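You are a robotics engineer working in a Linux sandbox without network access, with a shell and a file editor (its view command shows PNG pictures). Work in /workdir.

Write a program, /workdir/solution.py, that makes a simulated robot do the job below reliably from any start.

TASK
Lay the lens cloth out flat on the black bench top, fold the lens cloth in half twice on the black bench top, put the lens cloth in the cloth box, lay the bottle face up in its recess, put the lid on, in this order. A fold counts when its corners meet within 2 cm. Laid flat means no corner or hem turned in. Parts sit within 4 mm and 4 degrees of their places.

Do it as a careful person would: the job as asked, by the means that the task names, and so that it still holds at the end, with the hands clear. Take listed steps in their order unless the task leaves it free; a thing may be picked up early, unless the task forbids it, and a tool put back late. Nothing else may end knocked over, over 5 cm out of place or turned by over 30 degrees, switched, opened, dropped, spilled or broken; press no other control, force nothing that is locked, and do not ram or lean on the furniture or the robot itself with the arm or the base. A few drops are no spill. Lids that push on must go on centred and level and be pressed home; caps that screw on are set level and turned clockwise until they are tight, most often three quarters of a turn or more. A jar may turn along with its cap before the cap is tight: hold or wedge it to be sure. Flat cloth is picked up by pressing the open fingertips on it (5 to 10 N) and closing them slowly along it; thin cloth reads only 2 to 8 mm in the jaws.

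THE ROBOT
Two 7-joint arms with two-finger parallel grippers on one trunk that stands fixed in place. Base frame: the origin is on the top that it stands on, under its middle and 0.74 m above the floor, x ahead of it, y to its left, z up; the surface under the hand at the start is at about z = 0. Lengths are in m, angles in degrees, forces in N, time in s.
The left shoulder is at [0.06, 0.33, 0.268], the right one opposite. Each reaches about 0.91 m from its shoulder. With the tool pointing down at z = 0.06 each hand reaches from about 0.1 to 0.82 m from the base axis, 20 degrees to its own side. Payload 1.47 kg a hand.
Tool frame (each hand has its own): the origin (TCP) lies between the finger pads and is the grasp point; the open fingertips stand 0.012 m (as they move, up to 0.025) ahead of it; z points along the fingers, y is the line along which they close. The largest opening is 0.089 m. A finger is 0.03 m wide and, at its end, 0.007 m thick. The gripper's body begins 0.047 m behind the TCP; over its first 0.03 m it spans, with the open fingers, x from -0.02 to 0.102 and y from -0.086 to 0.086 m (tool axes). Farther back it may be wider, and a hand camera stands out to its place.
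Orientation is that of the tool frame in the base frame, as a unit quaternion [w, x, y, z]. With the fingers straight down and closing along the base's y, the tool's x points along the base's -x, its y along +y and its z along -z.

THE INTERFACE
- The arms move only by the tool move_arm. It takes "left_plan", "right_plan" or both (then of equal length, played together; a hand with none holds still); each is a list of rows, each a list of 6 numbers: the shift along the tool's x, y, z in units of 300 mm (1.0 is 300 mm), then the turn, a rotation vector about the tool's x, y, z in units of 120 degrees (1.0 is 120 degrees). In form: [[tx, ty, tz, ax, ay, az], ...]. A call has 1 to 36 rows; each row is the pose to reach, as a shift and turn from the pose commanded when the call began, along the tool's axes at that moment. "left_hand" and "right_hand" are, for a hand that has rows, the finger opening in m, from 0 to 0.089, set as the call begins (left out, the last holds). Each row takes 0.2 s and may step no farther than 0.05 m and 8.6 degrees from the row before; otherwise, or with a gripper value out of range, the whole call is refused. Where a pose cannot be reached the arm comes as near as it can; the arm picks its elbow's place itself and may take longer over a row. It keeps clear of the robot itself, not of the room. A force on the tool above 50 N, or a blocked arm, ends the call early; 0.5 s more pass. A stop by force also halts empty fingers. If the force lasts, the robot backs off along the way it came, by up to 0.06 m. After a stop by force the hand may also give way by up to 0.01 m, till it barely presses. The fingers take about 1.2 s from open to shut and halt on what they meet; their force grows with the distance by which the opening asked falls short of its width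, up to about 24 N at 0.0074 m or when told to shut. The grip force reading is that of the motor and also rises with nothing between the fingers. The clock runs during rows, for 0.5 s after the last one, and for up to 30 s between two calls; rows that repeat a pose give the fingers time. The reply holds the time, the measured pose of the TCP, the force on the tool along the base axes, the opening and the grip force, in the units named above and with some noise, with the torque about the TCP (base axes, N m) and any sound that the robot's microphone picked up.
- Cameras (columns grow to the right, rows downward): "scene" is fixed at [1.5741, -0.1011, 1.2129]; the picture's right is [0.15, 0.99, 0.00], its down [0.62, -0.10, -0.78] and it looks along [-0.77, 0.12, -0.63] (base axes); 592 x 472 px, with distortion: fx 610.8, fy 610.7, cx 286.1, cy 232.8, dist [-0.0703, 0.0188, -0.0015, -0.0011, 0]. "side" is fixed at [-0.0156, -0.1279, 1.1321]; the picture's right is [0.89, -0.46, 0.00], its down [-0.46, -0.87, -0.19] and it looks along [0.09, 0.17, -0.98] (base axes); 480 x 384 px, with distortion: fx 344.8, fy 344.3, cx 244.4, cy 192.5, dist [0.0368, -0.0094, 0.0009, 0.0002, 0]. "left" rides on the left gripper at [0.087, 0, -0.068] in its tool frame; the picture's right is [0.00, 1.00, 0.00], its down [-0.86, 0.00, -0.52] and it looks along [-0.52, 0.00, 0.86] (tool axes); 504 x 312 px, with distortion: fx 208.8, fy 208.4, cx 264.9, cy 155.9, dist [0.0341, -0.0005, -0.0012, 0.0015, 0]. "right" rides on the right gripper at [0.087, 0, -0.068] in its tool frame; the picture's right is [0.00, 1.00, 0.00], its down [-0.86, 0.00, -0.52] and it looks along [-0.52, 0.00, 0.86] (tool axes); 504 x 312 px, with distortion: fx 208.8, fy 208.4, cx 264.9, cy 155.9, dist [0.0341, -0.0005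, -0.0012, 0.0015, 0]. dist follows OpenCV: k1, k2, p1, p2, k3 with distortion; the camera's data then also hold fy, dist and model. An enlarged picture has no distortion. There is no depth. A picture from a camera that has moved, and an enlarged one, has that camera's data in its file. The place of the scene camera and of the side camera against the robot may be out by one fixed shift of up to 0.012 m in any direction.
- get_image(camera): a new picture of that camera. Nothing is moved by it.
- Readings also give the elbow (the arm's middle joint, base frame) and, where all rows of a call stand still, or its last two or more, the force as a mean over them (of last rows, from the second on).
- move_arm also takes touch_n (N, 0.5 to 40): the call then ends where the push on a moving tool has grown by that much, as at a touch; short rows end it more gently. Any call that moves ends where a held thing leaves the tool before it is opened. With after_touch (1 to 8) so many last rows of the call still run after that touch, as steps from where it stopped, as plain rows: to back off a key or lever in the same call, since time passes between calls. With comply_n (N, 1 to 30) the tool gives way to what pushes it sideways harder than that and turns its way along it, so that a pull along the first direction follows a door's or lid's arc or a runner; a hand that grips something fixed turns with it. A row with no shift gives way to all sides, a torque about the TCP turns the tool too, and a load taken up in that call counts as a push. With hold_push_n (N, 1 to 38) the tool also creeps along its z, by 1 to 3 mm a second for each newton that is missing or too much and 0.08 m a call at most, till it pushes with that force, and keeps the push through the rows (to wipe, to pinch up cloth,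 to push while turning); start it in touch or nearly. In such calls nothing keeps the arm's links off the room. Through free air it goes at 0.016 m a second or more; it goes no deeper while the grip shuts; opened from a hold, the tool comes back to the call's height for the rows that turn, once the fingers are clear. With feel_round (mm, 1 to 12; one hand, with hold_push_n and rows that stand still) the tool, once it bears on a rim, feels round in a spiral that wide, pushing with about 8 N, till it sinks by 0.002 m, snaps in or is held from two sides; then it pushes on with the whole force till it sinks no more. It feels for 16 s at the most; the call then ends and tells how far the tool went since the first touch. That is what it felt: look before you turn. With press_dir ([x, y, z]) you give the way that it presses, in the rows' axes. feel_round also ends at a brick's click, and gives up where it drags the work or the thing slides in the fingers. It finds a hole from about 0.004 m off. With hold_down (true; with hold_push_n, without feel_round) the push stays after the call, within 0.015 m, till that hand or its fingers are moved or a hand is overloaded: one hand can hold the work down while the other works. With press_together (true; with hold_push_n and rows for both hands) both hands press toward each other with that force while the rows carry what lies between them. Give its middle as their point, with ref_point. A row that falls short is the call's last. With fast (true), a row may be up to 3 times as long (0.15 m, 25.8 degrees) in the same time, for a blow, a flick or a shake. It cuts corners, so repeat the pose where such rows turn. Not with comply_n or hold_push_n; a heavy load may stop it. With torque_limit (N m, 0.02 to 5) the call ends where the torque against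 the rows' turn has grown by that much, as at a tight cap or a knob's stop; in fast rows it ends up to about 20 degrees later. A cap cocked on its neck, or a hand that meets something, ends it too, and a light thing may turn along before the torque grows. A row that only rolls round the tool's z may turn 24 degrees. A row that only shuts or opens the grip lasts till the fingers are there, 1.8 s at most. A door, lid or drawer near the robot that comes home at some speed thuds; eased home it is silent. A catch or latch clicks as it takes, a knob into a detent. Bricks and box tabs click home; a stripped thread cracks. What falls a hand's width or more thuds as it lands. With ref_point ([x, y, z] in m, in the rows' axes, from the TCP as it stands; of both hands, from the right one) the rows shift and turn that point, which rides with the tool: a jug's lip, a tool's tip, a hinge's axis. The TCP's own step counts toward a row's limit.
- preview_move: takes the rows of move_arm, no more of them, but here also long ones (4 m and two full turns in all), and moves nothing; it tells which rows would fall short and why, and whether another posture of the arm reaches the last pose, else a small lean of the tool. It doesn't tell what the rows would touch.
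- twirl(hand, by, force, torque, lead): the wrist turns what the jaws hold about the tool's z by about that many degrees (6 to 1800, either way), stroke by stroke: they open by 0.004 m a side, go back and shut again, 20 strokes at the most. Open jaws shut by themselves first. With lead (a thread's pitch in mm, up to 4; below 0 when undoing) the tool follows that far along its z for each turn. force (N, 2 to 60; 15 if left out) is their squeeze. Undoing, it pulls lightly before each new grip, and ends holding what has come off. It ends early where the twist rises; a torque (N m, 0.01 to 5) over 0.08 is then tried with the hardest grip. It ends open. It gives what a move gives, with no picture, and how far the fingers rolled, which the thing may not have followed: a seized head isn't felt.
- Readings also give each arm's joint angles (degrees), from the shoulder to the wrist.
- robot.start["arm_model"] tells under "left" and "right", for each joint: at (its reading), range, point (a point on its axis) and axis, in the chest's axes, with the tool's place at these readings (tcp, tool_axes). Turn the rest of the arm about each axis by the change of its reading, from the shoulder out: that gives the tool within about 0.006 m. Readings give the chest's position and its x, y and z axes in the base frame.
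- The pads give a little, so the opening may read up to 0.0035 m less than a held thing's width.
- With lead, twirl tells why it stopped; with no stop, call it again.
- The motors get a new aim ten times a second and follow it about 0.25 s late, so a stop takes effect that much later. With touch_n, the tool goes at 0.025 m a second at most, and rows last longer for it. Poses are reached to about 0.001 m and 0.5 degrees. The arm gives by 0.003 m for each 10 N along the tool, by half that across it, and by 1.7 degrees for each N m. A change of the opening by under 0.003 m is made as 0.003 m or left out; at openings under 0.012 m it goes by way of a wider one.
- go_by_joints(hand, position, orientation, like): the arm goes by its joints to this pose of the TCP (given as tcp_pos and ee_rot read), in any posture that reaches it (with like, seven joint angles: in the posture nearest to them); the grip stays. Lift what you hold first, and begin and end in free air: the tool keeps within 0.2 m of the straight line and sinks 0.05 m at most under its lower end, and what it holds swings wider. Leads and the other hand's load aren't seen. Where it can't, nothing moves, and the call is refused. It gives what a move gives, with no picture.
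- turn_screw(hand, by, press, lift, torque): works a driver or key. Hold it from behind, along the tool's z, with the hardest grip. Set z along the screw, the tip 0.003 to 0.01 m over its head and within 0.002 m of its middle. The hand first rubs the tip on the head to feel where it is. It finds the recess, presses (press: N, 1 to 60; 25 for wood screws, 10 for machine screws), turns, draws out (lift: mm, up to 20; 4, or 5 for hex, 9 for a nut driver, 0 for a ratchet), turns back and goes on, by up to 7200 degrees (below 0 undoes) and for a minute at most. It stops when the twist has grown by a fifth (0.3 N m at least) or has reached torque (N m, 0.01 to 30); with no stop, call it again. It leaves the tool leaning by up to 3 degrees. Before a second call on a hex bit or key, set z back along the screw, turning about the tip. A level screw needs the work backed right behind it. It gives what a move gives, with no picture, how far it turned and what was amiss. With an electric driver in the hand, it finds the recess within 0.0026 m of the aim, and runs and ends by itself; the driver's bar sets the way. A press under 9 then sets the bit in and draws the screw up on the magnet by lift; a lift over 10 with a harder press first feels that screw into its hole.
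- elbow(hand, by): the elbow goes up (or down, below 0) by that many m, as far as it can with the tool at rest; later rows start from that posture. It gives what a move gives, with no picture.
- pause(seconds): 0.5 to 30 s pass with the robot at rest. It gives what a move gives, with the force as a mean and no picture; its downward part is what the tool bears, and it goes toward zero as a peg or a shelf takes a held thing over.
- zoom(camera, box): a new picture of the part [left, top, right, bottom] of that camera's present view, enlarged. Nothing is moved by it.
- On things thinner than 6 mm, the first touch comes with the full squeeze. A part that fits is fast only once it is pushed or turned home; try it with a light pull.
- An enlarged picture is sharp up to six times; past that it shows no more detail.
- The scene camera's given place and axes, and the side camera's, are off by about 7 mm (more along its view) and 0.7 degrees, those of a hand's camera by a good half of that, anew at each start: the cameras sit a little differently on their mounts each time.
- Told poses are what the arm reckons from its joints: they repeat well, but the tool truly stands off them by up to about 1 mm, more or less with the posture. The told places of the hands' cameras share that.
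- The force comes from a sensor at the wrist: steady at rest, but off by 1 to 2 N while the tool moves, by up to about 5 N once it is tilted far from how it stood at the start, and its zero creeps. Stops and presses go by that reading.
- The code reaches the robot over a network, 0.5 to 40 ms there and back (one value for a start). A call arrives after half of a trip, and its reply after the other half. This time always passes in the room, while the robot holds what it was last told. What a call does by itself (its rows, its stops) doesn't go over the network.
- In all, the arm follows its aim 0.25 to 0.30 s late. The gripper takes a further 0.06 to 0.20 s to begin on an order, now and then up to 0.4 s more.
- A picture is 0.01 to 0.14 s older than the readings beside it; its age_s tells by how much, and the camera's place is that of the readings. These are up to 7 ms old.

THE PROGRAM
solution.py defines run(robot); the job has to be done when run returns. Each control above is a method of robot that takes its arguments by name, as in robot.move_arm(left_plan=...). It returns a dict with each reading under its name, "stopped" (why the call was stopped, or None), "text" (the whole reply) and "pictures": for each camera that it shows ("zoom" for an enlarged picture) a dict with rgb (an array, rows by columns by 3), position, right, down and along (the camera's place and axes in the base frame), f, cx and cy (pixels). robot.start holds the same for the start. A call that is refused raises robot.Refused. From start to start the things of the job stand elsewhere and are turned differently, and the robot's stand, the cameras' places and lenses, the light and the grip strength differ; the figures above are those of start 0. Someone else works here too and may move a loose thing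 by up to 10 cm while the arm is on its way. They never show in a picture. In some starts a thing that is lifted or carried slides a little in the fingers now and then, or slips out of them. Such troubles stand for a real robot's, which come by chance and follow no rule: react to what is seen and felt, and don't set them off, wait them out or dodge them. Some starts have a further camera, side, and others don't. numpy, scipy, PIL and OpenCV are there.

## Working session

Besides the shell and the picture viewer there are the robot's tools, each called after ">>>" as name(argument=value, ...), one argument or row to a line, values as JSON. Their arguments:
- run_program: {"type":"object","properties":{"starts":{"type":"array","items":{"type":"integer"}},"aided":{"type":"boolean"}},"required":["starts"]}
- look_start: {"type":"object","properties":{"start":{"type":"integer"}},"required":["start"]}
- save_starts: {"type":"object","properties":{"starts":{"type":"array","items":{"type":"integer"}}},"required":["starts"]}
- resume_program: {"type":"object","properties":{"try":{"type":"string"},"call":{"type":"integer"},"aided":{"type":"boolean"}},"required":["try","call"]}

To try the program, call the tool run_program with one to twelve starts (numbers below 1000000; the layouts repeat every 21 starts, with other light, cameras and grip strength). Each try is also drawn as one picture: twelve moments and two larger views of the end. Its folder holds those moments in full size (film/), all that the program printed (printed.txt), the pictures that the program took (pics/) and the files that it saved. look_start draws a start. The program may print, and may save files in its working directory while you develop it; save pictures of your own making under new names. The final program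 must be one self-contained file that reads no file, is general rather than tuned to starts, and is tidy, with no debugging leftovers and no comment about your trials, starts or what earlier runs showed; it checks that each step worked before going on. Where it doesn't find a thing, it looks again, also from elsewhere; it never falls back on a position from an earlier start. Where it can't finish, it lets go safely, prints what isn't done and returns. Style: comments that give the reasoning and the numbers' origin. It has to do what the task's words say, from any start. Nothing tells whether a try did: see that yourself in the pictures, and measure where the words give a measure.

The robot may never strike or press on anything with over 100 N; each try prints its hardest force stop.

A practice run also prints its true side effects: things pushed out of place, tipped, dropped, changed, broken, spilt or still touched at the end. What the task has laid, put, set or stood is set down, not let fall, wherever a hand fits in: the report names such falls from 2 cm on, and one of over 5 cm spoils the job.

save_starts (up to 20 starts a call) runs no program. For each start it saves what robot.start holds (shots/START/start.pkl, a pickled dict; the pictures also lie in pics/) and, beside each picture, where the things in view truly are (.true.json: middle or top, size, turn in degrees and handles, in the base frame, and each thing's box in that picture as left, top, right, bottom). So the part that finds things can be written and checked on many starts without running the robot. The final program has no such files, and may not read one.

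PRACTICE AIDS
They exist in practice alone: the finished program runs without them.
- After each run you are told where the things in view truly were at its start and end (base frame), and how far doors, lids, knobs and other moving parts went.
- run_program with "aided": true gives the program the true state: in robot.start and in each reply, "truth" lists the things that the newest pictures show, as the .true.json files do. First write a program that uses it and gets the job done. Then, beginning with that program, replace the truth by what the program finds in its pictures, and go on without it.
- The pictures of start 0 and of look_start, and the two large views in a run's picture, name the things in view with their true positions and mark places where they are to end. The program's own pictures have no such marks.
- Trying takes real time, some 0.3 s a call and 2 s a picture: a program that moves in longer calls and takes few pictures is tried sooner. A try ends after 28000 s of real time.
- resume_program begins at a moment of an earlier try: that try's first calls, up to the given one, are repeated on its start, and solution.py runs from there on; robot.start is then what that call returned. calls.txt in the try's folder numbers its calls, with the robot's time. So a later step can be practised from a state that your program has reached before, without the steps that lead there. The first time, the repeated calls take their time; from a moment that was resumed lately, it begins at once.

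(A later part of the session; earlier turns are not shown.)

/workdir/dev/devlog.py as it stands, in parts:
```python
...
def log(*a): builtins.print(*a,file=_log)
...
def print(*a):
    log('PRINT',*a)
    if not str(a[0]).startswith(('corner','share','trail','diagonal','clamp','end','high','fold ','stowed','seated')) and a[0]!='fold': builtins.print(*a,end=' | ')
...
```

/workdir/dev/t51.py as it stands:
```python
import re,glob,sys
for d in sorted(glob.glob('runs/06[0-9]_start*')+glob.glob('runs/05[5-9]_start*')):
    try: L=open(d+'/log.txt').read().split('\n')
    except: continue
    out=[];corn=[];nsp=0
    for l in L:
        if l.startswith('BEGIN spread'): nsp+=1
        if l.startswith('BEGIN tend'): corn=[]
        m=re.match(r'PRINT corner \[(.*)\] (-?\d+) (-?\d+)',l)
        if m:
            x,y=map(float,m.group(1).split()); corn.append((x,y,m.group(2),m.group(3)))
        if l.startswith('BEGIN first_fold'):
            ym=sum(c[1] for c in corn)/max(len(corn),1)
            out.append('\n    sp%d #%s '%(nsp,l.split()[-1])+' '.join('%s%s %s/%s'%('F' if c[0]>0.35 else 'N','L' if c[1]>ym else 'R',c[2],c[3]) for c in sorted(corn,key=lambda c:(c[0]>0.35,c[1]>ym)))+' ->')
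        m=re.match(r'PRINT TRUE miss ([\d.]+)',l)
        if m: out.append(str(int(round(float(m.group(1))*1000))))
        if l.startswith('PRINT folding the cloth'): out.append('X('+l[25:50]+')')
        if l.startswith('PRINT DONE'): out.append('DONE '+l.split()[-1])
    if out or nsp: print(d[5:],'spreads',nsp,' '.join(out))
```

View /tmp/a.png

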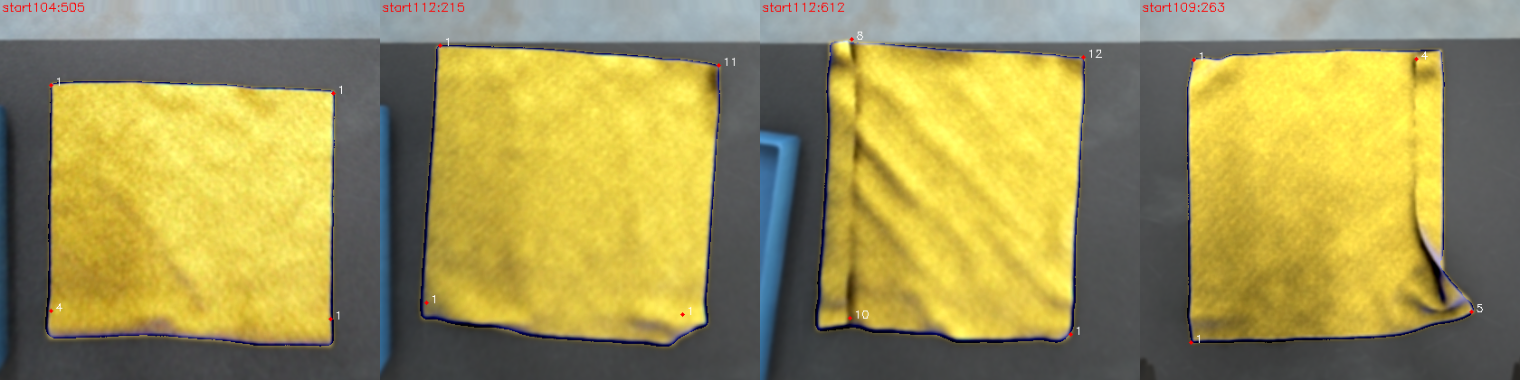

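```bash
cd /workdir && n=$(grep -n "BEGIN stow" runs/067_start105/log.txt | head -1 | cut -d: -f1); awk -v n=$n 'NR>n+55 && NR<n+215' runs/067_start105/log.txt | cut -c1-230
```

```text
   cloth [[0.416, 0.561, 0.022], [0.409, 0.569, 0.019], [0.418, 0.579, 0.008], [0.415, 0.574, 0.015]] 0.25 top 0.03
[#472 806s real 1840] go_by_joints {}
     left [ 0.4    0.479  0.292 -0.229  0.229  0.114] F [-0.1, -0.2, 0.2] w 0.0888 0.0 j [-20, -20, -2, 127, -1, 73, -22]
[#473 806s real 1840] zoom {'camera': 'left', 'box': [177, 35, 351, 209]}
   cloth [[0.416, 0.561, 0.022], [0.409, 0.569, 0.019], [0.418, 0.579, 0.008], [0.415, 0.574, 0.015]] 0.25 top 0.03
PRINT TRUE miss 0.023
[[0.416 0.561 0.022]
 [0.409 0.569 0.019]
 [0.418 0.579 0.008]
 [0.415 0.574 0.015]]
PRINT fold [0.342 0.495 1.872] 0.009 [1. 3. 6. 3.] [-14.   6.  14.  -9.]
PRINT folding the cloth: the fold is not neat
[#474 807s real 1841] go_by_joints {}
     left [ 0.42   0.45   0.26  -0.115  0.229 -0.   ] F [-0.3, -0.4, -0.6] w 0.0888 0.1 j [-15, -18, -2, 130, 0, 68, -17]
[#475 810s real 1842] go_by_joints {}
     right [  0.317  -0.      0.348  -0.232 -18.058   0.152] F [-0.5, 0.1, -0.2] w 0.0796 0.2 j [45, -20, 12, 120, -11, 69, 60]
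[#476 811s real 1843] move_arm {'right_plan': 1, 'right_hand': 0.089}
     right [  0.317  -0.      0.348  -0.232 -18.058   0.152] F [-0.4, 0.2, -0.1] w 0.0888 0.1 j [45, -20, 12, 121, -11, 69, 60]
[#477 811s real 1843] zoom {'camera': 'right', 'box': [139, 0, 389, 247]}
   cloth [[0.416, 0.561, 0.022], [0.409, 0.569, 0.019], [0.418, 0.579, 0.008], [0.415, 0.574, 0.015]] 0.25 top 0.03
PRINT looking for the cloth: the cloth is not in view
[#478 814s real 1845] go_by_joints {}
     right [ 0.42  -0.451  0.259  0.115 -0.114 -0.115] F [-0.3, 0.5, 0.0] w 0.0888 0.1 j [-15, -18, -2, 130, 0, 67, -18]
[#479 815s real 1846] go_by_joints {}
     left [ 0.391  0.36   0.372 -0.    -0.229 -0.229] F [0.0, -0.5, 0.4] w 0.0888 0.1 j [-4, -27, 0, 119, 0, 88, -4]
[#480 815s real 1846] zoom {'camera': 'left', 'box': [149, 7, 381, 238]}
   cloth [[0.416, 0.561, 0.022], [0.409, 0.569, 0.019], [0.418, 0.579, 0.008], [0.415, 0.574, 0.015]] 0.25 top 0.03
STATE 480 0.25
PRINT share 0.25 stray 0.064 [238. 238. 156. 263.] [-315.  -21.  266.  365.]
BEGIN unfurl 480
[#481 816s real 1847] go_by_joints {}
     left [0.341 0.48  0.14  0.    0.115 0.229] F [-0.5, -0.6, 0.4] w 0.0888 0.0 j [-24, -22, -4, 154, -2, 48, -26]
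[#482 818s real 1849] move_arm {'left_plan': 4, 'left_hand': 0.04}
     left [ 0.342  0.479  0.041 -0.573 -0.116 -0.229] F [-0.5, -0.5, 0.2] w 0.04 0.1 j [-23, -5, -5, 159, -1, 24, -27]
[#483 819s real 1853] move_arm {'left_plan': 1, 'touch_n': 4}
     left [ 0.343  0.479  0.032 -0.344 -0.345 -0.343] F [-0.1, -0.3, 2.5] w 0.04 0.3 j [-23, -3, -5, 160, -1, 22, -27]
   !! ["stopped in row 1 (left hand): the force on the tool changed by as much as was asked; the commanded pose now lies on the row's line, as far along as the tool got"]
[#484 820s real 1856] move_arm {'left_plan': 3, 'hold_push_n': 8, 'left_hand': 0.04}
     left [ 0.343  0.48   0.031 -0.344 -0.345 -0.343] F [-1.5, -0.2, 9.6] w 0.0404 1.1 j [-22, -2, -5, 160, -1, 22, -27]
[#485 822s real 1861] move_arm {'left_plan': 1, 'hold_push_n': 8, 'left_hand': 0.03}
     left [ 0.343  0.48   0.032 -0.344 -0.23  -0.228] F [0.4, -0.6, 7.2] w 0.0293 1.8 j [-22, -2, -5, 159, 0, 22, -27]
[#486 824s real 1869] move_arm {'left_plan': 1, 'hold_push_n': 8, 'left_hand': 0.014}
     left [ 0.343  0.48   0.033 -0.344 -0.344 -0.114] F [0.7, -0.9, 7.3] w 0.012 1.0 j [-22, -3, -5, 159, 0, 22, -28]
[#487 825s real 1873] move_arm {'left_plan': 1, 'hold_push_n': 8, 'left_hand': 0.0}
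     left [ 0.343  0.479  0.033 -0.344 -0.459 -0.228] F [0.6, -1.8, 7.7] w 0.006 22.1 j [-22, -3, -5, 160, 0, 22, -27]
[#488 826s real 1876] move_arm {'left_plan': 1}
     left [ 0.342  0.479  0.046 -0.344 -0.23  -0.228] F [-0.3, -1.2, -0.1] w 0.0056 21.6 j [-23, -6, -5, 160, -1, 26, -27]
[#489 830s real 1892] move_arm {'left_plan': 17}
     left [ 0.342  0.479  0.38  -0.229  2.408  1.141] F [-0.1, -0.4, -0.2] w 0.0056 21.2 j [-21, -27, -4, 117, -2, 92, -25]
[#490 834s real 1914] move_arm {'left_plan': 15}
     left [ 0.37  -0.139  0.38   0.    -0.229 -0.115] F [-0.2, -1.2, 0.1] w 0.0056 22.2 j [19, 29, 57, 65, -24, 97, 70]
[#491 836s real 1926] move_arm {'left_plan': 5}
     left [ 0.37  -0.141  0.349  0.    -0.229 -0.115] F [-0.3, -0.5, -0.2] w 0.0056 21.7 j [16, 27, 57, 72, -23, 91, 70]
[#492 839s real 1938] move_arm {'left_plan': 10}
     left [ 0.369  0.184  0.094 -0.115  0.344  0.343] F [-0.5, 0.4, 0.1] w 0.0056 21.8 j [-18, -14, 45, 152, 17, 39, 12]
[#493 841s real 1947] go_by_joints {}
     right [  0.325  -0.03    0.288   0.116 -18.058  -0.018] F [-0.3, 0.4, -0.2] w 0.0888 0.0 j [41, -24, 13, 134, -10, 59, 58]
[#494 841s real 1947] zoom {'camera': 'right', 'box': [126, 0, 403, 261]}
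   cloth [[0.435, 0.199, 0.001], [0.427, 0.193, 0.001], [0.359, 0.146, 0.002], [0.428, 0.167, 0.001]] 0.16 top 0.091
PRINT trail left 0.101
[#495 842s real 1950] move_arm {'left_plan': 1, 'left_hand': 0.04}
     left [ 0.369  0.184  0.095 -0.115  0.344  0.343] F [-0.3, -0.2, -0.1] w 0.0396 0.0 j [-18, -14, 45, 152, 17, 39, 12]
[#496 843s real 1951] move_arm {'left_plan': 1, 'fast': True}
     left [ 0.369  0.183  0.12  -0.115  0.344  0.343] F [-0.4, -0.4, -0.2] w 0.0396 0.0 j [-16, -19, 42, 151, 19, 45, 10]
[#497 845s real 1953] go_by_joints {}
     left [ 0.42   0.451  0.26  -0.115 -0.114  0.115] F [-0.2, -0.5, -0.3] w 0.0396 0.1 j [-16, -18, -2, 130, 0, 68, -18]
[#498 848s real 1955] go_by_joints {}
     right [  0.292   0.096   0.117 105.238   5.989 -17.757] F [-0.2, 0.7, 0.0] w 0.0888 0.1 j [55, 6, 2, 133, 28, 31, -70]
[#499 848s real 1955] zoom {'camera': 'right', 'box': [174, 31, 355, 212]}
   cloth [[0.436, 0.196, 0.001], [0.427, 0.193, 0.001], [0.359, 0.146, 0.002], [0.427, 0.17, 0.001]] 0.21 top 0.085
[#500 850s real 1958] move_arm {'right_plan': 5, 'right_hand': 0.06}
     right [  0.315   0.146   0.04  102.913   0.09   -0.071] F [-0.2, 0.5, 0.3] w 0.0595 0.1 j [63, 28, -2, 111, 1, 39, -42]
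[#501 852s real 1961] move_arm {'right_plan': 1, 'touch_n': 4}
     right [  0.314   0.147   0.027 102.34   -0.054  -0.25 ] F [-0.6, -0.1, 2.1] w 0.0595 0.5 j [63, 29, -1, 112, 1, 37, -41]
   !! ["stopped in row 1 (right hand): the force on the tool changed by as much as was asked; the commanded pose now lies on the row's line, as far along as the tool got"]
[#502 853s real 1964] move_arm {'right_plan': 3, 'hold_push_n': 8, 'right_hand': 0.06}
     right [  0.315   0.147   0.025 102.34   -0.27   -0.518] F [0.3, 0.4, 4.8] w 0.0605 1.6 j [63, 30, -1, 112, 1, 37, -41]
[#503 854s real 1968] move_arm {'right_plan': 1, 'hold_push_n': 8, 'right_hand': 0.03}
     right [  0.317   0.149   0.029 102.34   -0.79   -0.982] F [1.8, 1.3, 8.0] w 0.0304 2.5 j [63, 29, -1, 112, 1, 36, -41]
[#504 856s real 1972] move_arm {'right_plan': 1, 'hold_push_n': 8, 'right_hand': 0.014}
     right [  0.316   0.148   0.03  102.179  -0.648  -0.803] F [1.3, 0.9, 9.1] w 0.0133 5.3 j [63, 29, -1, 112, 1, 37, -41]
[#505 858s real 1978] move_arm {'right_plan': 1, 'hold_push_n': 8, 'right_hand': 0.0}
     right [  0.315   0.148   0.029 102.501   0.016  -0.895] F [-1.3, 0.2, 7.9] w 0.0032 27.9 j [63, 29, -1, 112, 1, 37, -41]
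[#506 860s real 1981] move_arm {'right_plan': 1}
     right [  0.314   0.148   0.045 102.501   0.018  -0.161] F [-0.3, 0.4, -0.2] w 0.0029 28.4 j [63, 27, -1, 111, 1, 40, -41]
[#507 863s real 1993] move_arm {'right_plan': 16}
     right [ 0.37   0.139  0.249  0.115 -0.229 -0.115] F [-0.4, 0.2, -0.5] w 0.0029 28.0 j [70, 17, -16, 91, 5, 71, 53]
[#508 867s real 2003] move_arm {'right_plan': 17}
     right [ 0.37   0.141  0.47  -0.115 -4.482 -6.994] F [0.0, 0.3, -0.2] w 0.0029 27.8 j [66, 20, -15, 51, 6, 100, 54]
[#509 871s real 2011] move_arm {'right_plan': 14}
     right [ 0.371 -0.341  0.094 -0.115 -0.    -0.115] F [-0.4, 0.5, 0.1] w 0.0029 27.8 j [44, -25, -49, 158, -28, 42, 19]
[#510 873s real 2021] go_by_joints {}
     left [  0.324   0.03    0.288  -0.232 -18.058   0.037] F [-0.6, 0.0, -0.9] w 0.0396 0.1 j [40, -24, 13, 134, -10, 59, 57]
[#511 875s real 2024] move_arm {'left_plan': 1, 'left_hand': 0.089}
     left [  0.325   0.03    0.288  -0.232 -17.945   0.036] F [-0.5, -0.5, 0.0] w 0.0888 0.2 j [40, -24, 13, 134, -10, 59, 57]
[#512 875s real 2024] zoom {'camera': 'left', 'box': [125, 0, 403, 261]}
   cloth [[0.415, -0.215, 0.005], [0.48, -0.267, 0.017], [0.325, -0.3, 0.047], [0.412, -0.198, 0.017]] 0.21 top 0.091
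PRINT trail right 0.138
[#513 876s real 2027] move_arm {'right_plan': 1, 'right_hand': 0.04}
     right [ 0.371 -0.34   0.095 -0.115 -0.    -0.115] F [-0.5, 0.6, 0.1] w 0.0396 0.2 j [44, -25, -49, 158, -28, 42, 19]
[#514 877s real 2029] move_arm {'right_plan': 1, 'fast': True}
     right [ 0.371 -0.34   0.121 -0.115 -0.115 -0.114] F [0.0, 0.7, 0.0] w 0.0396 0.0 j [42, -30, -46, 156, -28, 48, 20]
[#515 879s real 2030] go_by_joints {}
     right [ 0.42  -0.45   0.261  0.229  0.    -0.115] F [-0.3, 0.2, 0.3] w 0.0396 0.1 j [-15, -18, -2, 130, 0, 68, -17]
[#516 880s real 2032] go_by_joints {}
     left [  0.365  -0.209   0.118  -2.783 -17.833  -0.027] F [-0.5, -0.1, 0.0] w 0.0888 0.0 j [66, 30, -2, 97, -21, 46, 76]
[#517 880s real 2032] zoom {'camera': 'left', 'box': [173, 31, 354, 212]}
   cloth [[0.415, -0.215, 0.003], [0.48, -0.267, 0.017], [0.297, -0.324, 0.022], [0.413, -0.198, 0.014]] 0.22 top 0.091
PRINT laying the cloth flat: the left hand has no room at [ 0.41 -0.23]
[#518 884s real 2035] go_by_joints {}
     left [0.42  0.45  0.26  0.115 0.114 0.115] F [-0.7, 0.1, -0.2] w 0.0888 0.1 j [-15, -18, -2, 130, 0, 68, -17]
[#519 887s real 2037] go_by_joints {}
     right [  0.317   0.001   0.349  -0.116 -18.058   0.248] F [-0.4, 0.6, -0.1] w 0.0396 0.0 j [45, -20, 12, 120, -11, 69, 60]
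[#520 888s real 2038] move_arm {'right_plan': 1, 'right_hand': 0.089}
     right [  0.316   0.001   0.349  -0.116 -18.058   0.248] F [-0.5, 0.1, -0.2] w 0.0884 0.0 j [45, -20, 12, 120, -11, 69, 60]
[#521 888s real 2038] zoom {'camera': 'right', 'box': [140, 0, 389, 247]}
   cloth [[0.415, -0.215, 0.003], [0.48, -0.267, 0.017], [0.297, -0.324, 0.022], [0.413, -0.198, 0.014]] 0.22 top 0.091
[#522 890s real 2039] go_by_joints {}
     right [ 0.445 -0.308  0.364  0.229 -6.188  0.102] F [-0.1, 0.5, -0.1] w 0.0884 0.1 j [3, -22, 0, 118, 0, 78, 3]
[#523 890s real 2040] zoom {'camera': 'right', 'box': [144, 3, 384, 243]}
   cloth [[0.415, -0.215, 0.003], [0.48, -0.267, 0.017], [0.297, -0.324, 0.022], [0.413, -0.198, 0.014]] 0.22 top 0.091
STATE 523 0.22
PRINT share 0.22 stray 0.102 [284. 151. 115. 197.] [ -49.  118.  144. -133.]
BEGIN unfurl 523
PRINT laying the cloth flat: no tip of the cloth is in reach
[#524 892s real 2041] go_by_joints {}
     right [ 0.42  -0.449  0.26   0.    -0.115 -0.   ] F [-0.2, 0.9, -0.2] w 0.0884 0.0 j [-15, -18, -2, 130, 0, 68, -17]
[#525 895s real 2043] go_by_joints {}
     right [  0.318  -0.      0.348   0.    -18.058  -0.115] F [-0.4, 0.3, -0.3] w 0.0884 0.1 j [45, -20, 12, 121, -11, 69, 60]
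[#526 895s real 2043] zoom {'camera': 'right', 'box': [140, 0, 389, 247]}
   cloth [[0.415, -0.215, 0.003], [0.48, -0.267, 0.017], [0.297, -0.324, 0.022], [0.413, -0.198, 0.014]] 0.22 top 0.091
[#527 897s real 2045] go_by_joints {}
     right [ 0.445 -0.305  0.363 -0.344 -6.188 -0.096] F [-0.3, 0.3, -0.3] w 0.0884 0.2 j [3, -22, 0, 118, 0, 77, 3]
[#528 897s real 2045] zoom {'camera': 'right', 'box': [146, 3, 386, 243]}
   cloth [[0.415, -0.215, 0.003], [0.48, -0.267, 0.017], [0.297, -0.324, 0.022], [0.413, -0.198, 0.014]] 0.22 top 0.091
STATE 528 0.22
PRINT share 0.22 stray 0.047 [ 15.  46. 158. 189.] [-116.   57. -283.   60.]
BEGIN unfurl 528
PRINT laying the cloth flat: no tip of the cloth is in reach
[#529 899s real 2046] go_by_joints {}
     right [ 0.42  -0.449  0.26   0.115 -0.114 -0.115] F [-0.3, 0.5, -0.1] w 0.0884 0.1 j [-15, -18, -2, 130, 0, 67, -17]
[#530 901s real 2047] go_by_joints {}
     right [  0.316   0.001   0.349  -0.116 -17.945  -0.097] F [-0.5, 0.3, -0.1] w 0.0884 0.1 j [44, -20, 13, 120, -11, 69, 60]
[#531 901s real 2048] zoom {'camera': 'right', 'box': [141, 0, 390, 246]}
   cloth [[0.415, -0.215, 0.003], [0.48, -0.267, 0.017], [0.297, -0.324, 0.022], [0.413, -0.198, 0.014]] 0.22 top 0.091
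[#532 903s real 2049] go_by_joints {}
     right [ 0.445 -0.306  0.363  0.    -5.845  0.115] F [-0.2, 0.5, -0.2] w 0.0884 0.2 j [3, -22, 0, 118, 0, 78, 3]
[#533 903s real 2049] zoom {'camera': 'right', 'box': [144, 2, 384, 242]}
   cloth [[0.415, -0.215, 0.003], [0.48, -0.267, 0.017], [0.297, -0.324, 0.022], [0.413, -0.198, 0.014]] 0.22 top 0.091
STATE 533 0.22
PRINT share 0.22 stray 0.077 [273.   5.   6. 289.] [ 103. -175.  113. -130.]
BEGIN unfurl 533
PRINT laying the cloth flat: no tip of the cloth is in reach
[#534 904s real 2050] go_by_joints {}
     right [ 0.42  -0.449  0.26  -0.229  0.228 -0.344] F [-0.3, 0.3, 0.1] w 0.0884 0.0 j [-16, -18, -2, 130, 0, 68, -17]
[#535 907s real 2052] go_by_joints {}
     right [  0.317  -0.      0.348  -0.116 -17.719   0.133] F [-0.6, 0.1, -0.5] w 0.0884 0.0 j [44, -20, 12, 120, -11, 69, 60]
[#536 907s real 2053] zoom {'camera': 'right', 'box': [139, 0, 389, 246]}
   cloth [[0.415, -0.215, 0.003], [0.48, -0.267, 0.017], [0.297, -0.324, 0.022], [0.413, -0.198, 0.014]] 0.22 top 0.091
```

```bash
cd /workdir && for s in 104 112; do grep -n -B14 "has no room" runs/067_start$s/log.txt | cut -c1-200 | grep -v "cloth \[\[" | head -60; done; cat dev/t37.py dev/fake.py dev/off.py
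```

```text
796-[#353 601s real 1533] move_arm {'right_plan': 1, 'hold_push_n': 8, 'right_hand': 0.0}
797-     right [ 0.454  0.039  0.029  9.597 32.75  -9.269] F [0.7, -2.9, 8.3] w 0.0 3.1 j [22, 46, 13, 86, 16, 71, 16]
798-[#354 602s real 1535] move_arm {'right_plan': 1}
799-     right [ 0.452  0.04   0.048  9.607 33.01  -9.368] F [0.2, 0.4, 0.1] w 0.0 0.1 j [22, 44, 14, 86, 16, 73, 16]
800-[#355 604s real 1538] move_arm {'right_plan': 1, 'right_hand': 0.04}
801-     right [ 0.452  0.04   0.048  9.607 33.01  -9.368] F [0.1, 0.4, 0.0] w 0.04 0.0 j [22, 44, 14, 86, 16, 73, 16]
802-[#356 605s real 1540] move_arm {'right_plan': 1, 'fast': True}
803-     right [ 0.452  0.04   0.119  9.726 33.017 -9.333] F [0.3, 0.3, 0.4] w 0.04 0.0 j [21, 38, 14, 84, 17, 81, 19]
804-[#357 608s real 1544] go_by_joints {}
805-     right [  0.406   0.052   0.118   9.884 -18.06   -6.181] F [0.0, 0.5, 0.3] w 0.04 0.1 j [45, 9, 3, 131, -24, 25, 60]
806-[#358 610s real 1547] move_arm {'right_plan': 1, 'right_hand': 0.089}
807-     right [  0.406   0.052   0.118   9.884 -18.06   -6.181] F [0.0, 0.6, 0.1] w 0.0889 0.1 j [45, 9, 3, 131, -24, 25, 60]
808-[#359 610s real 1547] zoom {'camera': 'right', 'box': [175, 32, 355, 212]}
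810:PRINT laying the cloth flat: the right hand has no room at [0.43 0.05]
716-[#303 538s real 1092] move_arm {'left_plan': 1, 'hold_push_n': 8, 'left_hand': 0.0}
717-     left [  0.194   0.018   0.029   5.58  -15.199 -12.033] F [-1.4, 0.4, 9.8] w 0.0 22.7 j [51, 6, 23, 148, -33, 38, 108]
718-[#304 539s real 1094] move_arm {'left_plan': 1}
719-     left [  0.193   0.02    0.046   5.469 -15.334 -12.149] F [-0.4, -0.9, -1.0] w 0.0 22.5 j [51, 2, 23, 148, -29, 41, 104]
720-[#305 540s real 1095] move_arm {'left_plan': 1, 'left_hand': 0.04}
721-     left [  0.194   0.02    0.046   5.585 -15.321 -12.164] F [-0.3, -1.0, -1.0] w 0.0399 0.1 j [51, 2, 23, 148, -29, 41, 104]
722-[#306 541s real 1095] move_arm {'left_plan': 1, 'fast': True}
723-     left [  0.194   0.019   0.12    5.812 -14.84  -11.934] F [0.3, -0.7, -0.9] w 0.0399 0.1 j [51, -10, 24, 146, -16, 52, 92]
724-[#307 542s real 1096] go_by_joints {}
725-     left [  0.148   0.043   0.126   5.765 -12.082   0.196] F [0.1, -0.4, -0.1] w 0.0399 0.1 j [61, -28, 19, 161, -4, 42, 87]
726-[#308 544s real 1097] move_arm {'left_plan': 1, 'left_hand': 0.089}
727-     left [  0.149   0.042   0.126   5.765 -12.082   0.196] F [0.3, -0.7, -0.6] w 0.0888 0.2 j [61, -27, 19, 161, -4, 42, 87]
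728-[#309 544s real 1098] zoom {'camera': 'left', 'box': [175, 34, 353, 212]}
730:PRINT laying the cloth flat: the left hand has no room at [0.2  0.05]
--
831-[#352 624s real 1192] move_arm {'right_plan': 1, 'hold_push_n': 8, 'right_hand': 0.0}
832-     right [  0.215   0.02    0.027  -2.192   5.631 -11.941] F [-1.3, -0.8, 6.6] w 0.0003 0.0 j [65, 6, 0, 151, 37, 16, 33]
833-[#353 624s real 1194] move_arm {'right_plan': 1}
834-     right [  0.214   0.019   0.046  -2.192   5.865 -11.717] F [-0.7, 0.1, -0.8] w 0.0003 0.0 j [66, 1, 0, 152, 31, 19, 38]
835-[#354 626s real 1194] move_arm {'right_plan': 1, 'right_hand': 0.04}
836-     right [  0.214   0.02    0.046  -2.192   5.863 -11.831] F [-0.6, 0.2, -0.6] w 0.0403 0.0 j [66, 2, 0, 152, 31, 19, 38]
837-[#355 627s real 1195] move_arm {'right_plan': 1, 'fast': True}
838-     right [  0.214   0.019   0.12   -2.308   5.851 -11.836] F [-0.6, -0.1, -1.0] w 0.0403 0.1 j [63, -11, -1, 151, 19, 33, 49]
839-[#356 628s real 1196] go_by_joints {}
840-     right [  0.165   0.047   0.125  -2.19  -12.058   0.116] F [-1.0, 0.0, -0.2] w 0.0403 0.2 j [62, -7, 17, 144, -14, 41, 92]
841-[#357 630s real 1197] move_arm {'right_plan': 1, 'right_hand': 0.089}
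842-     right [  0.165   0.047   0.125  -2.19  -12.058   0.116] F [-0.9, 0.1, -0.2] w 0.0888 0.0 j [62, -7, 17, 144, -14, 41, 92]
843-[#358 630s real 1197] zoom {'camera': 'right', 'box': [175, 33, 354, 212]}
845:PRINT laying the cloth flat: the right hand has no room at [0.21 0.05]
--
1037-[#439 779s real 1459] move_arm {'left_plan': 1, 'hold_push_n': 8, 'left_hand': 0.0}
1038-     left [  0.206   0.025   0.027  -1.736   6.1   -14.812] F [-0.4, 0.7, 6.1] w 0.0 1.1 j [55, 9, 9, 141, -3, 44, 65]
1039-[#440 780s real 1462] move_arm {'left_plan': 1}
1040-     left [  0.206   0.027   0.047  -1.852   6.2   -14.819] F [0.1, -0.2, -0.7] w 0.0 0.0 j [55, 6, 9, 141, -2, 48, 64]
1041-[#441 781s real 1464] move_arm {'left_plan': 1, 'left_hand': 0.04}
1042-     left [  0.206   0.026   0.047  -1.736   6.215 -14.813] F [0.2, -0.3, -0.7] w 0.0399 0.0 j [55, 6, 9, 141, -2, 48, 64]
1043-[#442 782s real 1465] move_arm {'left_plan': 1, 'fast': True}
1044-     left [  0.205   0.026   0.12   -1.852   5.975 -14.589] F [0.3, -0.7, 0.3] w 0.0399 0.0 j [54, -3, 10, 138, 0, 61, 63]
1045-[#443 784s real 1468] go_by_joints {}
1046-     left [  0.156   0.054   0.125  -1.727 -11.935  -0.05 ] F [0.0, -0.2, -1.0] w 0.0399 0.1 j [63, -29, 15, 163, -6, 42, 79]
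1047-[#444 785s real 1470] move_arm {'left_plan': 1, 'left_hand': 0.089}
1048-     left [  0.157   0.053   0.126  -1.614 -11.945   0.053] F [0.0, 0.0, -1.1] w 0.0884 0.0 j [63, -29, 15, 163, -6, 42, 79]
1049-[#445 785s real 1470] zoom {'camera': 'left', 'box': [175, 33, 354, 211]}
1051:PRINT laying the cloth flat: the left hand has no room at [0.21 0.05]
exec(open('/workdir/dev/fake.py').read())
import builtins,time
print=lambda *a:None
for yb in (-0.17,-0.07,0.03,0.18):
    J=Folder(Fake(verbose=False)); J.park(); A=J.arms; J.things[BOX]=np.array([0.305,yb+0.35,0]); J.place=np.array([0.3475,min(0.0,yb+0.245-0.1975)])
    J.things[LID]=np.array([0.385,min(J.place[1]-0.345,J.lane-0.287),0]); A.rehearsing=True
    def tr(f,*a):
        b=A.now
        try: f(*a); r='ok'
        except Trouble as e: r=where(e)
        q=A.at('right'); A.now=b; return r,q
    C=corners_of(np.r_[J.place,0],CLOTH,CLOTH); builtins.print('==',yb)
    for nm,c in zip(('FL','NL','NR','FR'),C):
        inw=bearing(J.place-c); yaw=J._closing_yaw('right',c,inw)
        r,q=tr(lambda: J.eyes.look('right',c,0.21,0.08,yaw,yaw+180)); eye=q[:3]+rotation(q).apply(CAMERA)
        builtins.print(nm,r[:40],((c-eye[:2])/eye[2]).round(2),eye[2].round(2),[(h[0],tr(J.knead,h,c,inw,0.026)[0][:14],tr(J.tease,h,Tip(c+0.015*towards(inw),inw,90),0.014)[0][:14]) for h in HANDS])
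    tips=[Tip(c,bearing(J.place-c),90) for c in C]
    builtins.print([(w,int(wrap(bearing(c['left'].xy-c['right'].xy)-90)),tr(J.spread,c,w)[0]) for c,(w,_) in J.hems(tips,np.zeros(4),True)])
exec(open('/workdir/dev/off.py').read())
class Fake:
    class Refused(Exception): pass
    def __init__(s,start=5,verbose=True):
        s.start=pickle.load(open(f'/workdir/shots/{start}/start.pkl','rb')); s.v=verbose
        ch=np.array(s.start['chest position']); s.arm={h:Arm(h,s.start['arm_model'][h],ch) for h in HANDS}
        s.j={h:np.array(s.start[h+'_joint angles'],float) for h in HANDS}; s.w={h:0.089 for h in HANDS}
    def reply(s):
        r=dict(stopped=None,text='')
        for h in HANDS:
            p,R=s.arm[h].forward(s.j[h])[:2]; x,y,z,w=Rot.from_matrix(R).as_quat()
            r.update({h+'_tcp_pos':p,h+'_ee_rot':[w,x,y,z],h+'_joint angles':s.j[h],h+'_gripper_width':max(s.w[h],0.002),h+'_grip_force':20*(s.w[h]<0.003),h+'_mean force':[0,0,0],h+'_force':[0,0,0]})
        return r
    def get_image(s,camera): return s.start
    def go_by_joints(s,hand,like,**k): s.j[hand]=np.array(like); return s.reply()
    def elbow(s,hand,by):
        arm=s.arm[hand]; j=s.j[hand]; p,R=arm.forward(j)[:2]; q=pose_of(p,Rot.from_matrix(R))
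        for _ in range(60):
            tcp,rot,pts,ax=arm.forward(j); n=np.linalg.svd(np.vstack([np.cross(ax,tcp-pts).T,ax.T]))[2][-1]
            c=[arm.follow(j+d*n,q) for d in (-3,3)]; z=[arm.forward(x)[2][3][2] for x in c]
            if max(z)<=pts[3][2]: break
            j=c[int(np.argmax(z))]
        s.j[hand]=j; return s.reply()
    def move_arm(s,**k):
        for h in HANDS:
            if h+'_plan' in k:
                p,R=s.arm[h].forward(s.j[h])[:2]; R=Rot.from_matrix(R)
                for row in k[h+'_plan']:
                    q=pose_of(p+R.apply(np.array(row[:3])*0.3),R*Rot.from_rotvec(np.array(row[3:])*120,degrees=True)); s.j[h]=s.arm[h].follow(s.j[h],q)
                s.w[h]=k.get(h+'_hand',s.w[h])
                if s.v and len(k[h+'_plan'])>3: print('  ',h,q.round(2),s.j[h].round().astype(int),'room %.3f'%s.arm[h].room(s.j[h]))
        return s.reply()
def job(yb,verbose=False):
    J=Job(Fake(verbose=verbose)); J.park(); J.things.update({BOX:np.array([0.305,yb+0.35,0])})
    J.place=np.array([0.3425,min(0.0,yb+0.35-0.3025)])
    def take(hand,tip,bites=None):
        A=J.arms; yaw=J._closing_yaw(hand,tip.xy,tip.inward); A.hop(hand,A.view_pose(hand,tip.xy,0.21,[yaw]))
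        xy=tip.xy+0.016*towards(tip.inward); J.pinch({hand:(xy,yaw)},0.04); print('   take',hand,A.at(hand).round(2)); return tip
    J.take=take
    return J

def layout(s):
    T={}
    for f in glob.glob(f'/workdir/shots/{s}/pics/*.true.json'):
        for t in json.load(open(f))['things']:
            if 'centre' in t: T[t['name']]=t
    l=T['box lid']; b=T['cleaner bottle']
    return T['cloth box']['centre'][1]-0.35,np.r_[l['centre'][:2],l['yaw']+90],np.r_[b['centre'][:2],b['yaw']]
def where(t):
    import traceback; return str(t)+' '+str([(f.name,f.lineno) for f in traceback.extract_tb(t.__traceback__)][1:4])
def why(A,h,j):
    arm=A.arm[h]; b=arm.balls(j)
    d=dict(wall=(b[:,0]-WALL_X-b[:,3]),pole=np.hypot(b[:,0],b[:,1])-POLE_RADIUS-b[:,3])
    o={k:(round(v.min(),3),int(v.argmin())) for k,v in d.items()}; o['col']=round(gap_between(b[:4],b[-7:]),3); o['cam']=round(b[-1,2]-b[-1,3],3); o['all']=round(A.room(h,j),3); o['gap']=round(A.gap({h:j}),3)
    return {k:(tuple(map(float,v)) if isinstance(v,tuple) else float(v)) for k,v in o.items()}
import pickle,numpy as np,glob,json,sys
for f in sorted(glob.glob('/workdir/src/*.py')): exec(open(f).read())
np.set_printoptions(precision=4,suppress=True,linewidth=200)
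def load(run,k,cal=True):
    f=glob.glob(f'/workdir/runs/{run}/s{k:03d}_*.pkl')[0]; p,t=pickle.load(open(f,'rb')); h=f.split('_')[-1][:-4]
    e=glob.glob(f'/workdir/runs/{run}/err.pkl')
    if e and cal:
        err,cast=pickle.load(open(e[0],'rb'))[:2]; return View(p,cast[h]).remounted(err[h]),t
    return View(p),t
def ortho(v,F,a,b,z,res=0.00025,grid=0.01):
    al=np.arange(a[0],a[1],res); ac=np.arange(b[0],b[1],res)
    im=np.ascontiguousarray(np.clip(np.moveaxis(v.sample(np.array(F,float),al,ac,z),0,2),0,255).astype(np.uint8))
    for x in np.arange(np.ceil(a[0]/grid),a[1]/grid-.01):
        r=int(round((x*grid-a[0])/res)); im[r,::6]=(255,0,0); cv2.putText(im,'%d'%(x*grid*1000),(2,r),0,0.35,(255,255,0))
    for y in np.arange(np.ceil(b[0]/grid),b[1]/grid-.01):
        c=int(round((y*grid-b[0])/res)); im[::6,c]=(255,0,0); cv2.putText(im,'%d'%(y*grid*1000),(c,12),0,0.35,(255,255,0))
    return im
```

```bash
cd /workdir && python3 dev/t51.py 2>&1 | tail -60 | cut -c1-200; python3 dev/t52.py 2>&1 | tail -40 | cut -c1-250
```

```text
065_start81 spreads 6 
    sp6 #709 NR 11/0 NL 7/6 FR 2/0 FL 13/3 -> 24 31 35
065_start82 spreads 3 
    sp3 #498 NR 9/3 NL 7/5 FR 4/2 FL 3/0 -> 27 19 16 DONE 1078.0
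065_start83 spreads 7 
065_start84 spreads 1 
    sp1 #297 NR 6/0 NL 7/4 FR 3/0 FL 3/0 -> 11 11 10
065_start85 spreads 6 
    sp4 #501 NR 7/0 NL 2/0 FR 11/12 FL 5/2 -> 25 X(the fold is not neat)
065_start86 spreads 8 
065_start87 spreads 8 
065_start88 spreads 2 
    sp2 #398 NR 7/3 NL 3/0 FR 5/0 FL 5/4 -> 7 13 16 DONE 1052.5
065_start89 spreads 5 
    sp5 #591 NR 4/2 NL 9/7 FR 5/0 FL 7/7 -> 26 24 24 X(the fold is not neat)
066_start100 spreads 1 
    sp1 #337 NR 3/0 NL 5/0 FR 6/1 FL 3/6 -> 8 16 15 DONE 838.8
066_start101 spreads 1 
    sp1 #192 NR 3/0 NL 5/2 FR 8/0 FL 4/4 -> 10 14 18 DONE 619.5
066_start90 spreads 2 
    sp2 #335 NR 7/0 NL 6/0 FR 4/2 FL 2/0 -> 9 11 8 DONE 1017.7
066_start91 spreads 1 
    sp1 #160 NR 5/0 NL 6/1 FR 1/0 FL 0/0 -> 10 11 12 DONE 631.2
066_start92 spreads 1 
    sp1 #166 NR 4/0 NL 2/0 FR 6/7 FL 2/3 -> 9 12 12 DONE 550.2
066_start93 spreads 5 
    sp2 #366 NR 12/5 NL 4/3 FR 4/0 FL 1/0 -> 28 26 X(the fold is not neat) 
    sp4 #600 NR 4/2 NL 6/6 FR 3/4 FL 5/0 -> 28 X(the fold is not neat)
066_start94 spreads 1 
066_start95 spreads 4 
    sp4 #642 NR 10/0 NL 5/1 FR 1/0 FL 6/0 -> 10
066_start96 spreads 2 
    sp2 #372 NR 6/0 NL 2/0 FR 1/0 FL 5/0 -> 7 8 13
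066_start97 spreads 5 
066_start98 spreads 6 
    sp2 #218 NR 6/4 NL 4/3 FR 4/0 FL 6/3 -> 17 X(the fold is not neat)
066_start99 spreads 2 
    sp2 #278 NR 3/0 NL 8/1 FR 1/0 FL 7/4 -> 8 11 22 DONE 795.1
067_start102 spreads 1 
    sp1 #203 NR 1/0 NL 4/1 FR 1/0 FL 7/3 -> 13 14 20 DONE 712.8
067_start103 spreads 2 
    sp2 #483 NR 3/0 NL 9/2 FR 4/1 FL 0/2 -> 7 16 14 DONE 1091.1
067_start104 spreads 8 
067_start105 spreads 2 
    sp2 #386 NR 2/2 NL 4/2 FR 3/0 FL 2/0 -> 10 24 23 X(the fold is not neat)
067_start106 spreads 3 
    sp3 #364 NR 4/4 NL 2/0 FR 2/1 FL 5/2 -> 5 10 9 DONE 936.6
067_start107 spreads 1 
    sp1 #169 NR 5/2 NL 5/0 FR 3/0 FL 3/4 -> 35 34 35 DONE 584.4
067_start108 spreads 2 
    sp2 #309 NR 6/5 NL 9/0 FR 2/0 FL 4/2 -> 9 9 11 DONE 839.6
067_start109 spreads 3 
    sp3 #348 NR 3/0 NL 5/0 FR 4/0 FL 3/5 -> 12 11 15 DONE 867.9
067_start110 spreads 6 
067_start111 spreads 6 
    sp2 #324 NR 5/0 NL 3/0 FR 0/0 FL 5/1 -> 30 X(the fold is not neat)
067_start112 spreads 10 
    sp10 #747 NR 3/2 NL 8/0 FR -2/0 FL 1/8 -> 14
067_start113 spreads 1 
    sp1 #217 NR 5/0 NL 5/0 FR 1/0 FL 3/1 -> 10 14 13 DONE 643.9
066_start99 A= ['FL', 'NR'] flat z [1, 1, 1, 7] diag NL-FR 445 NR-FL 433
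      f1 NL-NR [-2.  2.  1.] FL-FR [-8. -2. -1.] z [2. 1. 7. 6.] len L 311 R 317 miss 0.008
      f2 NL[ 2 -2  2] NR[-1  0  4] FR[4 3 9] FL[-5 -1 10] miss 0.011
      f3 NL[6 6 6] NR[ 2 -2  7] FR[ 2  0 15] FL[-10  -4  15] miss 0.022
067_start102 A= ['FL', 'NR'] flat z [4, 1, 1, 7] diag NL-FR 450 NR-FL 424
      f1 NL-NR [-10.   7.   3.] FL-FR [-9.  3.  3.] z [4. 1. 5. 8.] len L 315 R 314 miss 0.013
      f2 NL[4 0 1] NR[-5 -4  4] FR[7 0 9] FL[-6  4 10] miss 0.014
      f3 NL[7 6 5] NR[-3 -1  7] FR[ 6 -3 13] FL[-9 -1 15] miss 0.020
067_start103 A= ['NL', 'FR'] flat z [6, 1, 1, 5] diag NL-FR 440 NR-FL 443
      f1 NL-NR [2. 1. 5.] FL-FR [2. 5. 5.] z [ 6.  1.  5. 10.] len L 313 R 313 miss 0.007
      f2 NL[-3 -2  1] NR[ 2 -4  6] FR[ 2  0 13] FL[ 0  6 15] miss 0.016
      f3 NL[-2  4  5] NR[ 2 -3 10] FR[ 2 -2 17] FL[-2  1 18] miss 0.014
067_start105 A= ['FL', 'NR'] flat z [5, 5, 1, 1] diag NL-FR 444 NR-FL 438
      f1 NL-NR [-4.  6.  4.] FL-FR [-6.  8. -2.] z [5. 1. 5. 3.] len L 313 R 315 miss 0.010
      f2 NL[6 4 1] NR[ 2 -2  7] FR[-4 -8 19] FL[-4  6 14] miss 0.024
      f3 NL[4 8 8] NR[ 0  3 15] FR[  2 -10  22] FL[-6 -2 19] miss 0.023
067_start106 A= ['NL', 'FR'] flat z [1, 5, 1, 1] diag NL-FR 440 NR-FL 443
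      f1 NL-NR [5. 2. 1.] FL-FR [ 1. -1.  2.] z [2. 1. 3. 5.] len L 313 R 317 miss 0.005
      f2 NL[-3 -4  2] NR[ 1 -2  5] FR[2 4 8] FL[ 1  2 10] miss 0.010
      f3 NL[-1  2  8] NR[ 2  0 10] FR[ 1  2 14] FL[-1 -2 16] miss 0.009
067_start107 A= ['FL', 'NR'] flat z [1, 12, 1, 7] diag NL-FR 441 NR-FL 435
      f1 NL-NR [ 1. 35.  4.] FL-FR [-3. 34.  5.] z [5. 1. 1. 6.] len L 311 R 315 miss 0.035
      f2 NL[0 4 5] NR[-2  3  7] FR[  4 -20   3] FL[-2 12 13] miss 0.034
      f3 NL[ 4 10  9] NR[-1  2 10] FR[  4 -23   7] FL[-6 10 15] miss 0.035
067_start108 A= ['NL', 'FR'] flat z [1, 9, 1, 1] diag NL-FR 431 NR-FL 441
      f1 NL-NR [7. 5. 0.] FL-FR [4. 3. 0.] z [1. 1. 1. 1.] len L 311 R 314 miss 0.009
      f2 NL[-1 -2  1] NR[ 3 -4  3] FR[-1  2  3] FL[0 4 5] miss 0.009
      f3 NL[2 6 5] NR[ 2 -2 11] FR[-2 -2 12] FL[-2 -2 13] miss 0.011
067_start109 A= ['NL', 'FR'] flat z [1, 1, 1, 7] diag NL-FR 436 NR-FL 444
      f1 NL-NR [4. 5. 1.] FL-FR [ 6. 10.  4.] z [2. 1. 1. 5.] len L 315 R 313 miss 0.012
      f2 NL[-4  0  1] NR[-2 -2  2] FR[ 2 -2  4] FL[4 5 8] miss 0.011
      f3 NL[-1  4  5] NR[-1  0  7] FR[ 1 -2  8] FL[ 0 -2 19] miss 0.015
067_start111 A= ['NR', 'FL'] flat z [1, 1, 5, 2] diag NL-FR 447 NR-FL 436
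      f1 NL-NR [-11.   2.   0.] FL-FR [-30.   0.   0.] z [1. 1. 1. 1.] len L 298 R 316 miss 0.030
067_start112 A= ['NR', 'FL'] flat z [1, 6, 3, 6] diag NL-FR 443 NR-FL 441
      f1 NL-NR [13.  3.  0.] FL-FR [ 4.  7. 12.] z [ 1.  1.  1. 13.] len L 304 R 313 miss 0.014
067_start113 A= ['FL', 'NR'] flat z [1, 1, 2, 1] diag NL-FR 445 NR-FL 434
      f1 NL-NR [-8.  5.  2.] FL-FR [-7.  7.  1.] z [5. 3. 1. 2.] len L 314 R 313 miss 0.010
      f2 NL[0 0 1] NR[-6 -4  3] FR[7 0 4] FL[-1  4  7] miss 0.014
      f3 NL[2 5 5] NR[-4 -3  7] FR[ 6 -2  9] FL[-6  1 13] miss 0.013
```

```bash
cd /workdir && cat > dev/t57.py <<'E'
# pinch success against the hand's lean
import re,glob,numpy as np,collections
R=[]
for d in sorted(glob.glob('runs/06[3-7]_start*')):
    L=[l for l in open(d+'/log.txt').read().split('\n')]
    ctx=''
    for i,l in enumerate(L):
        if l.startswith('BEGIN'): ctx=l.split()[1]
        m=re.search(r"'hold_push_n': 8, '(left|right)_hand': 0.0}",l)
        if m and "left_plan': 1, 'right_plan" not in l:
            h=m.group(1)
            rows=[x for x in L[i+1:i+14] if x.startswith('     '+h)]
            P=[(np.array(re.search(r'\[(.*?)\]',x).group(1).split(),float),float(re.search(r' w (\S+)',x).group(1))) for x in rows]
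            q=P[0][0]; up=[p for p in P if p[0][2]>0.04]
            if not up: continue
            a=np.radians(q[3]); R.append((ctx,abs(q[4]*np.cos(a)+q[5]*np.sin(a)),abs(-q[4]*np.sin(a)+q[5]*np.cos(a)),0.001<up[0][1]<0.012))
for ctx in ('unfurl','spread'):
    print(ctx)
    T=collections.defaultdict(list)
    for c,al,si,ok in R:
        if c==ctx: T[(int(np.digitize(al,[5,12,20,28])),int(np.digitize(si,[2.5,5,8])))].append(ok)
    for a in range(5): print(['<5','5-12','12-20','20-28','>28'][a].ljust(6),[ '%d/%d'%(sum(T[a,s]),len(T[a,s])) for s in range(4)])
E
python3 dev/t57.py
```

```text
unfurl
<5     ['418/449', '0/1', '0/1', '3/7']
5-12   ['4/7', '0/0', '1/1', '1/1']
12-20  ['1/1', '0/1', '0/0', '1/1']
20-28  ['2/3', '0/3', '1/1', '1/1']
>28    ['2/3', '1/1', '0/0', '0/0']
spread
<5     ['342/357', '0/0', '2/3', '0/0']
5-12   ['6/6', '0/0', '1/1', '0/3']
12-20  ['2/2', '1/1', '1/1', '0/1']
20-28  ['2/5', '0/0', '0/0', '0/0']
>28    ['0/0', '0/0', '0/0', '0/1']
```

```bash
cd /workdir && for r in 063 064 065 066 067; do echo == $r; python3 dev/t53.py $r 2>/dev/null | grep -oP '\([a-z]* [0-9.]+[^()]*\) S-1,-?\d (![^(]*)?\([^()]*\)( FOLD)?' | cut -c1-220; done
```

```text
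== 063
( 0.91 dA408 dB432 FLb46/1 NLa42/1) S-1,-1 ( 0.93 dA399 dB395 NLb51/1 NRa78/1 FRb44/4 FLa18/1)
( 0.56) S-1,0 ( 0.58)
( 0.62) S-1,-1 (k 1.01 dA421 dB443 NLb17/11 NRa19/1)
( 0.67) S-1,1 ( 0.66)
( 0.52) S-1,1 ( 0.53)
( 0.85) S-1,1 ( 0.85)
( 0.49) S-1,1 (kt 1.02 dA434 dB441 NLb10/10 FLa8/10) FOLD
( 0.44) S-1,-1 ( 0.50)
== 064
== 065
( 0.39) S-1,0 ( 0.73)
( 0.98 dA372 dB434 NLb35/1 NRa58/1 FRb47/8 FLa24/1) S-1,-1 (k 1.00 dA404 dB431 NRb27/1 FRa12/1 FLb27/6 NLa42/1)
( 0.74) S-1,0 ( 0.91 dA396 dB393 FRb55/1 FLa55/1 NLb51/1 NRa52/8)
( 0.57) S-1,0 ( 0.62)
( 0.98 dA348 dB438 NLb40/4 FRb53/7 FLa87/1) S-1,0 (t 1.00 dA425 dB444 NRa16/7 FRb16/6) FOLD
(tk 0.95 dA394 dB437 NLb30/7 NRa43/1 FRb29/4 FLa16/2) S-1,-1 ( 0.95 dA394 dB437 NLb30/7 NRa43/1 FRb29/4 FLa16/2)
( 0.80) S-1,1 ( 0.95 dA387 dB369 FLb34/1 FRa36/20 NRb98/1 NLa96/1)
( 0.50) S-1,0 ( 0.53)
( 0.60) S-1,0 ( 0.70)
( 0.49) S-1,-1 (k 1.01 dA423 dB434 FLa13/1 NLb24/24 NRa21/1)
(ktkk 1.01 dA412 dB441 FRb20/6 NRa29/1 NLb18/1) S-1,-1 (kt 1.00 dA436 dB436 NRb13/4 NLa13/9)
( 0.99 dA371 dB438 FLb43/9 FRa66/2 NRb33/1) S-1,0 (t 1.01 dA429 dB443 FLb16/9 NLa12/12) FOLD
== 066
( 0.41) S-1,1 ( 1.01 dA434 dB442 FRb12/8) FOLD
( 0.79) S-1,-1 (tkkk 1.00 dA423 dB434 FRb16/7 NRa23/5 NLb17/2)
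( 0.56) S-1,0 ( 0.56)
( 0.49) S-1,-1 (kk 0.99 dA418 dB442 NRb20/1 NLa24/2)
== 067
( 0.40) S-1,0 ( 0.42)
( 0.99 dA361 dB443 NLb34/8 NRa69/1 FRb45/1) S-1,-1 ( 0.89 dA394 dB403 NRb50/1 FRa48/1 FLb48/1 NLa50/4)
( 0.48) S-1,0 ( 0.43)
( 0.77) S-1,-1 ( 1.00 dA431 dB441 NLa13/1) FOLD
( 0.81) S-1,0 ( 0.90 dA415 dB401 FRb69/4 FLa50/1 NRa22/5)
( 0.81) S-1,-1 ( 0.84)
( 1.01 dA441 dB439 NRb6/13) S-1,-1 ( 0.99 dA401 dB417 NLb43/1 NRa48/1 FRb30/11 FLa25/1)
( 0.95 dA403 dB423 NLb25/1 NRa42/2 FRb42/6 FLa25/1) S-1,-1 !the right hand has no ( 0.94 dA402 dB423 NLb23/1 NRa43/3 FRb44/5 FLa25/1)
```

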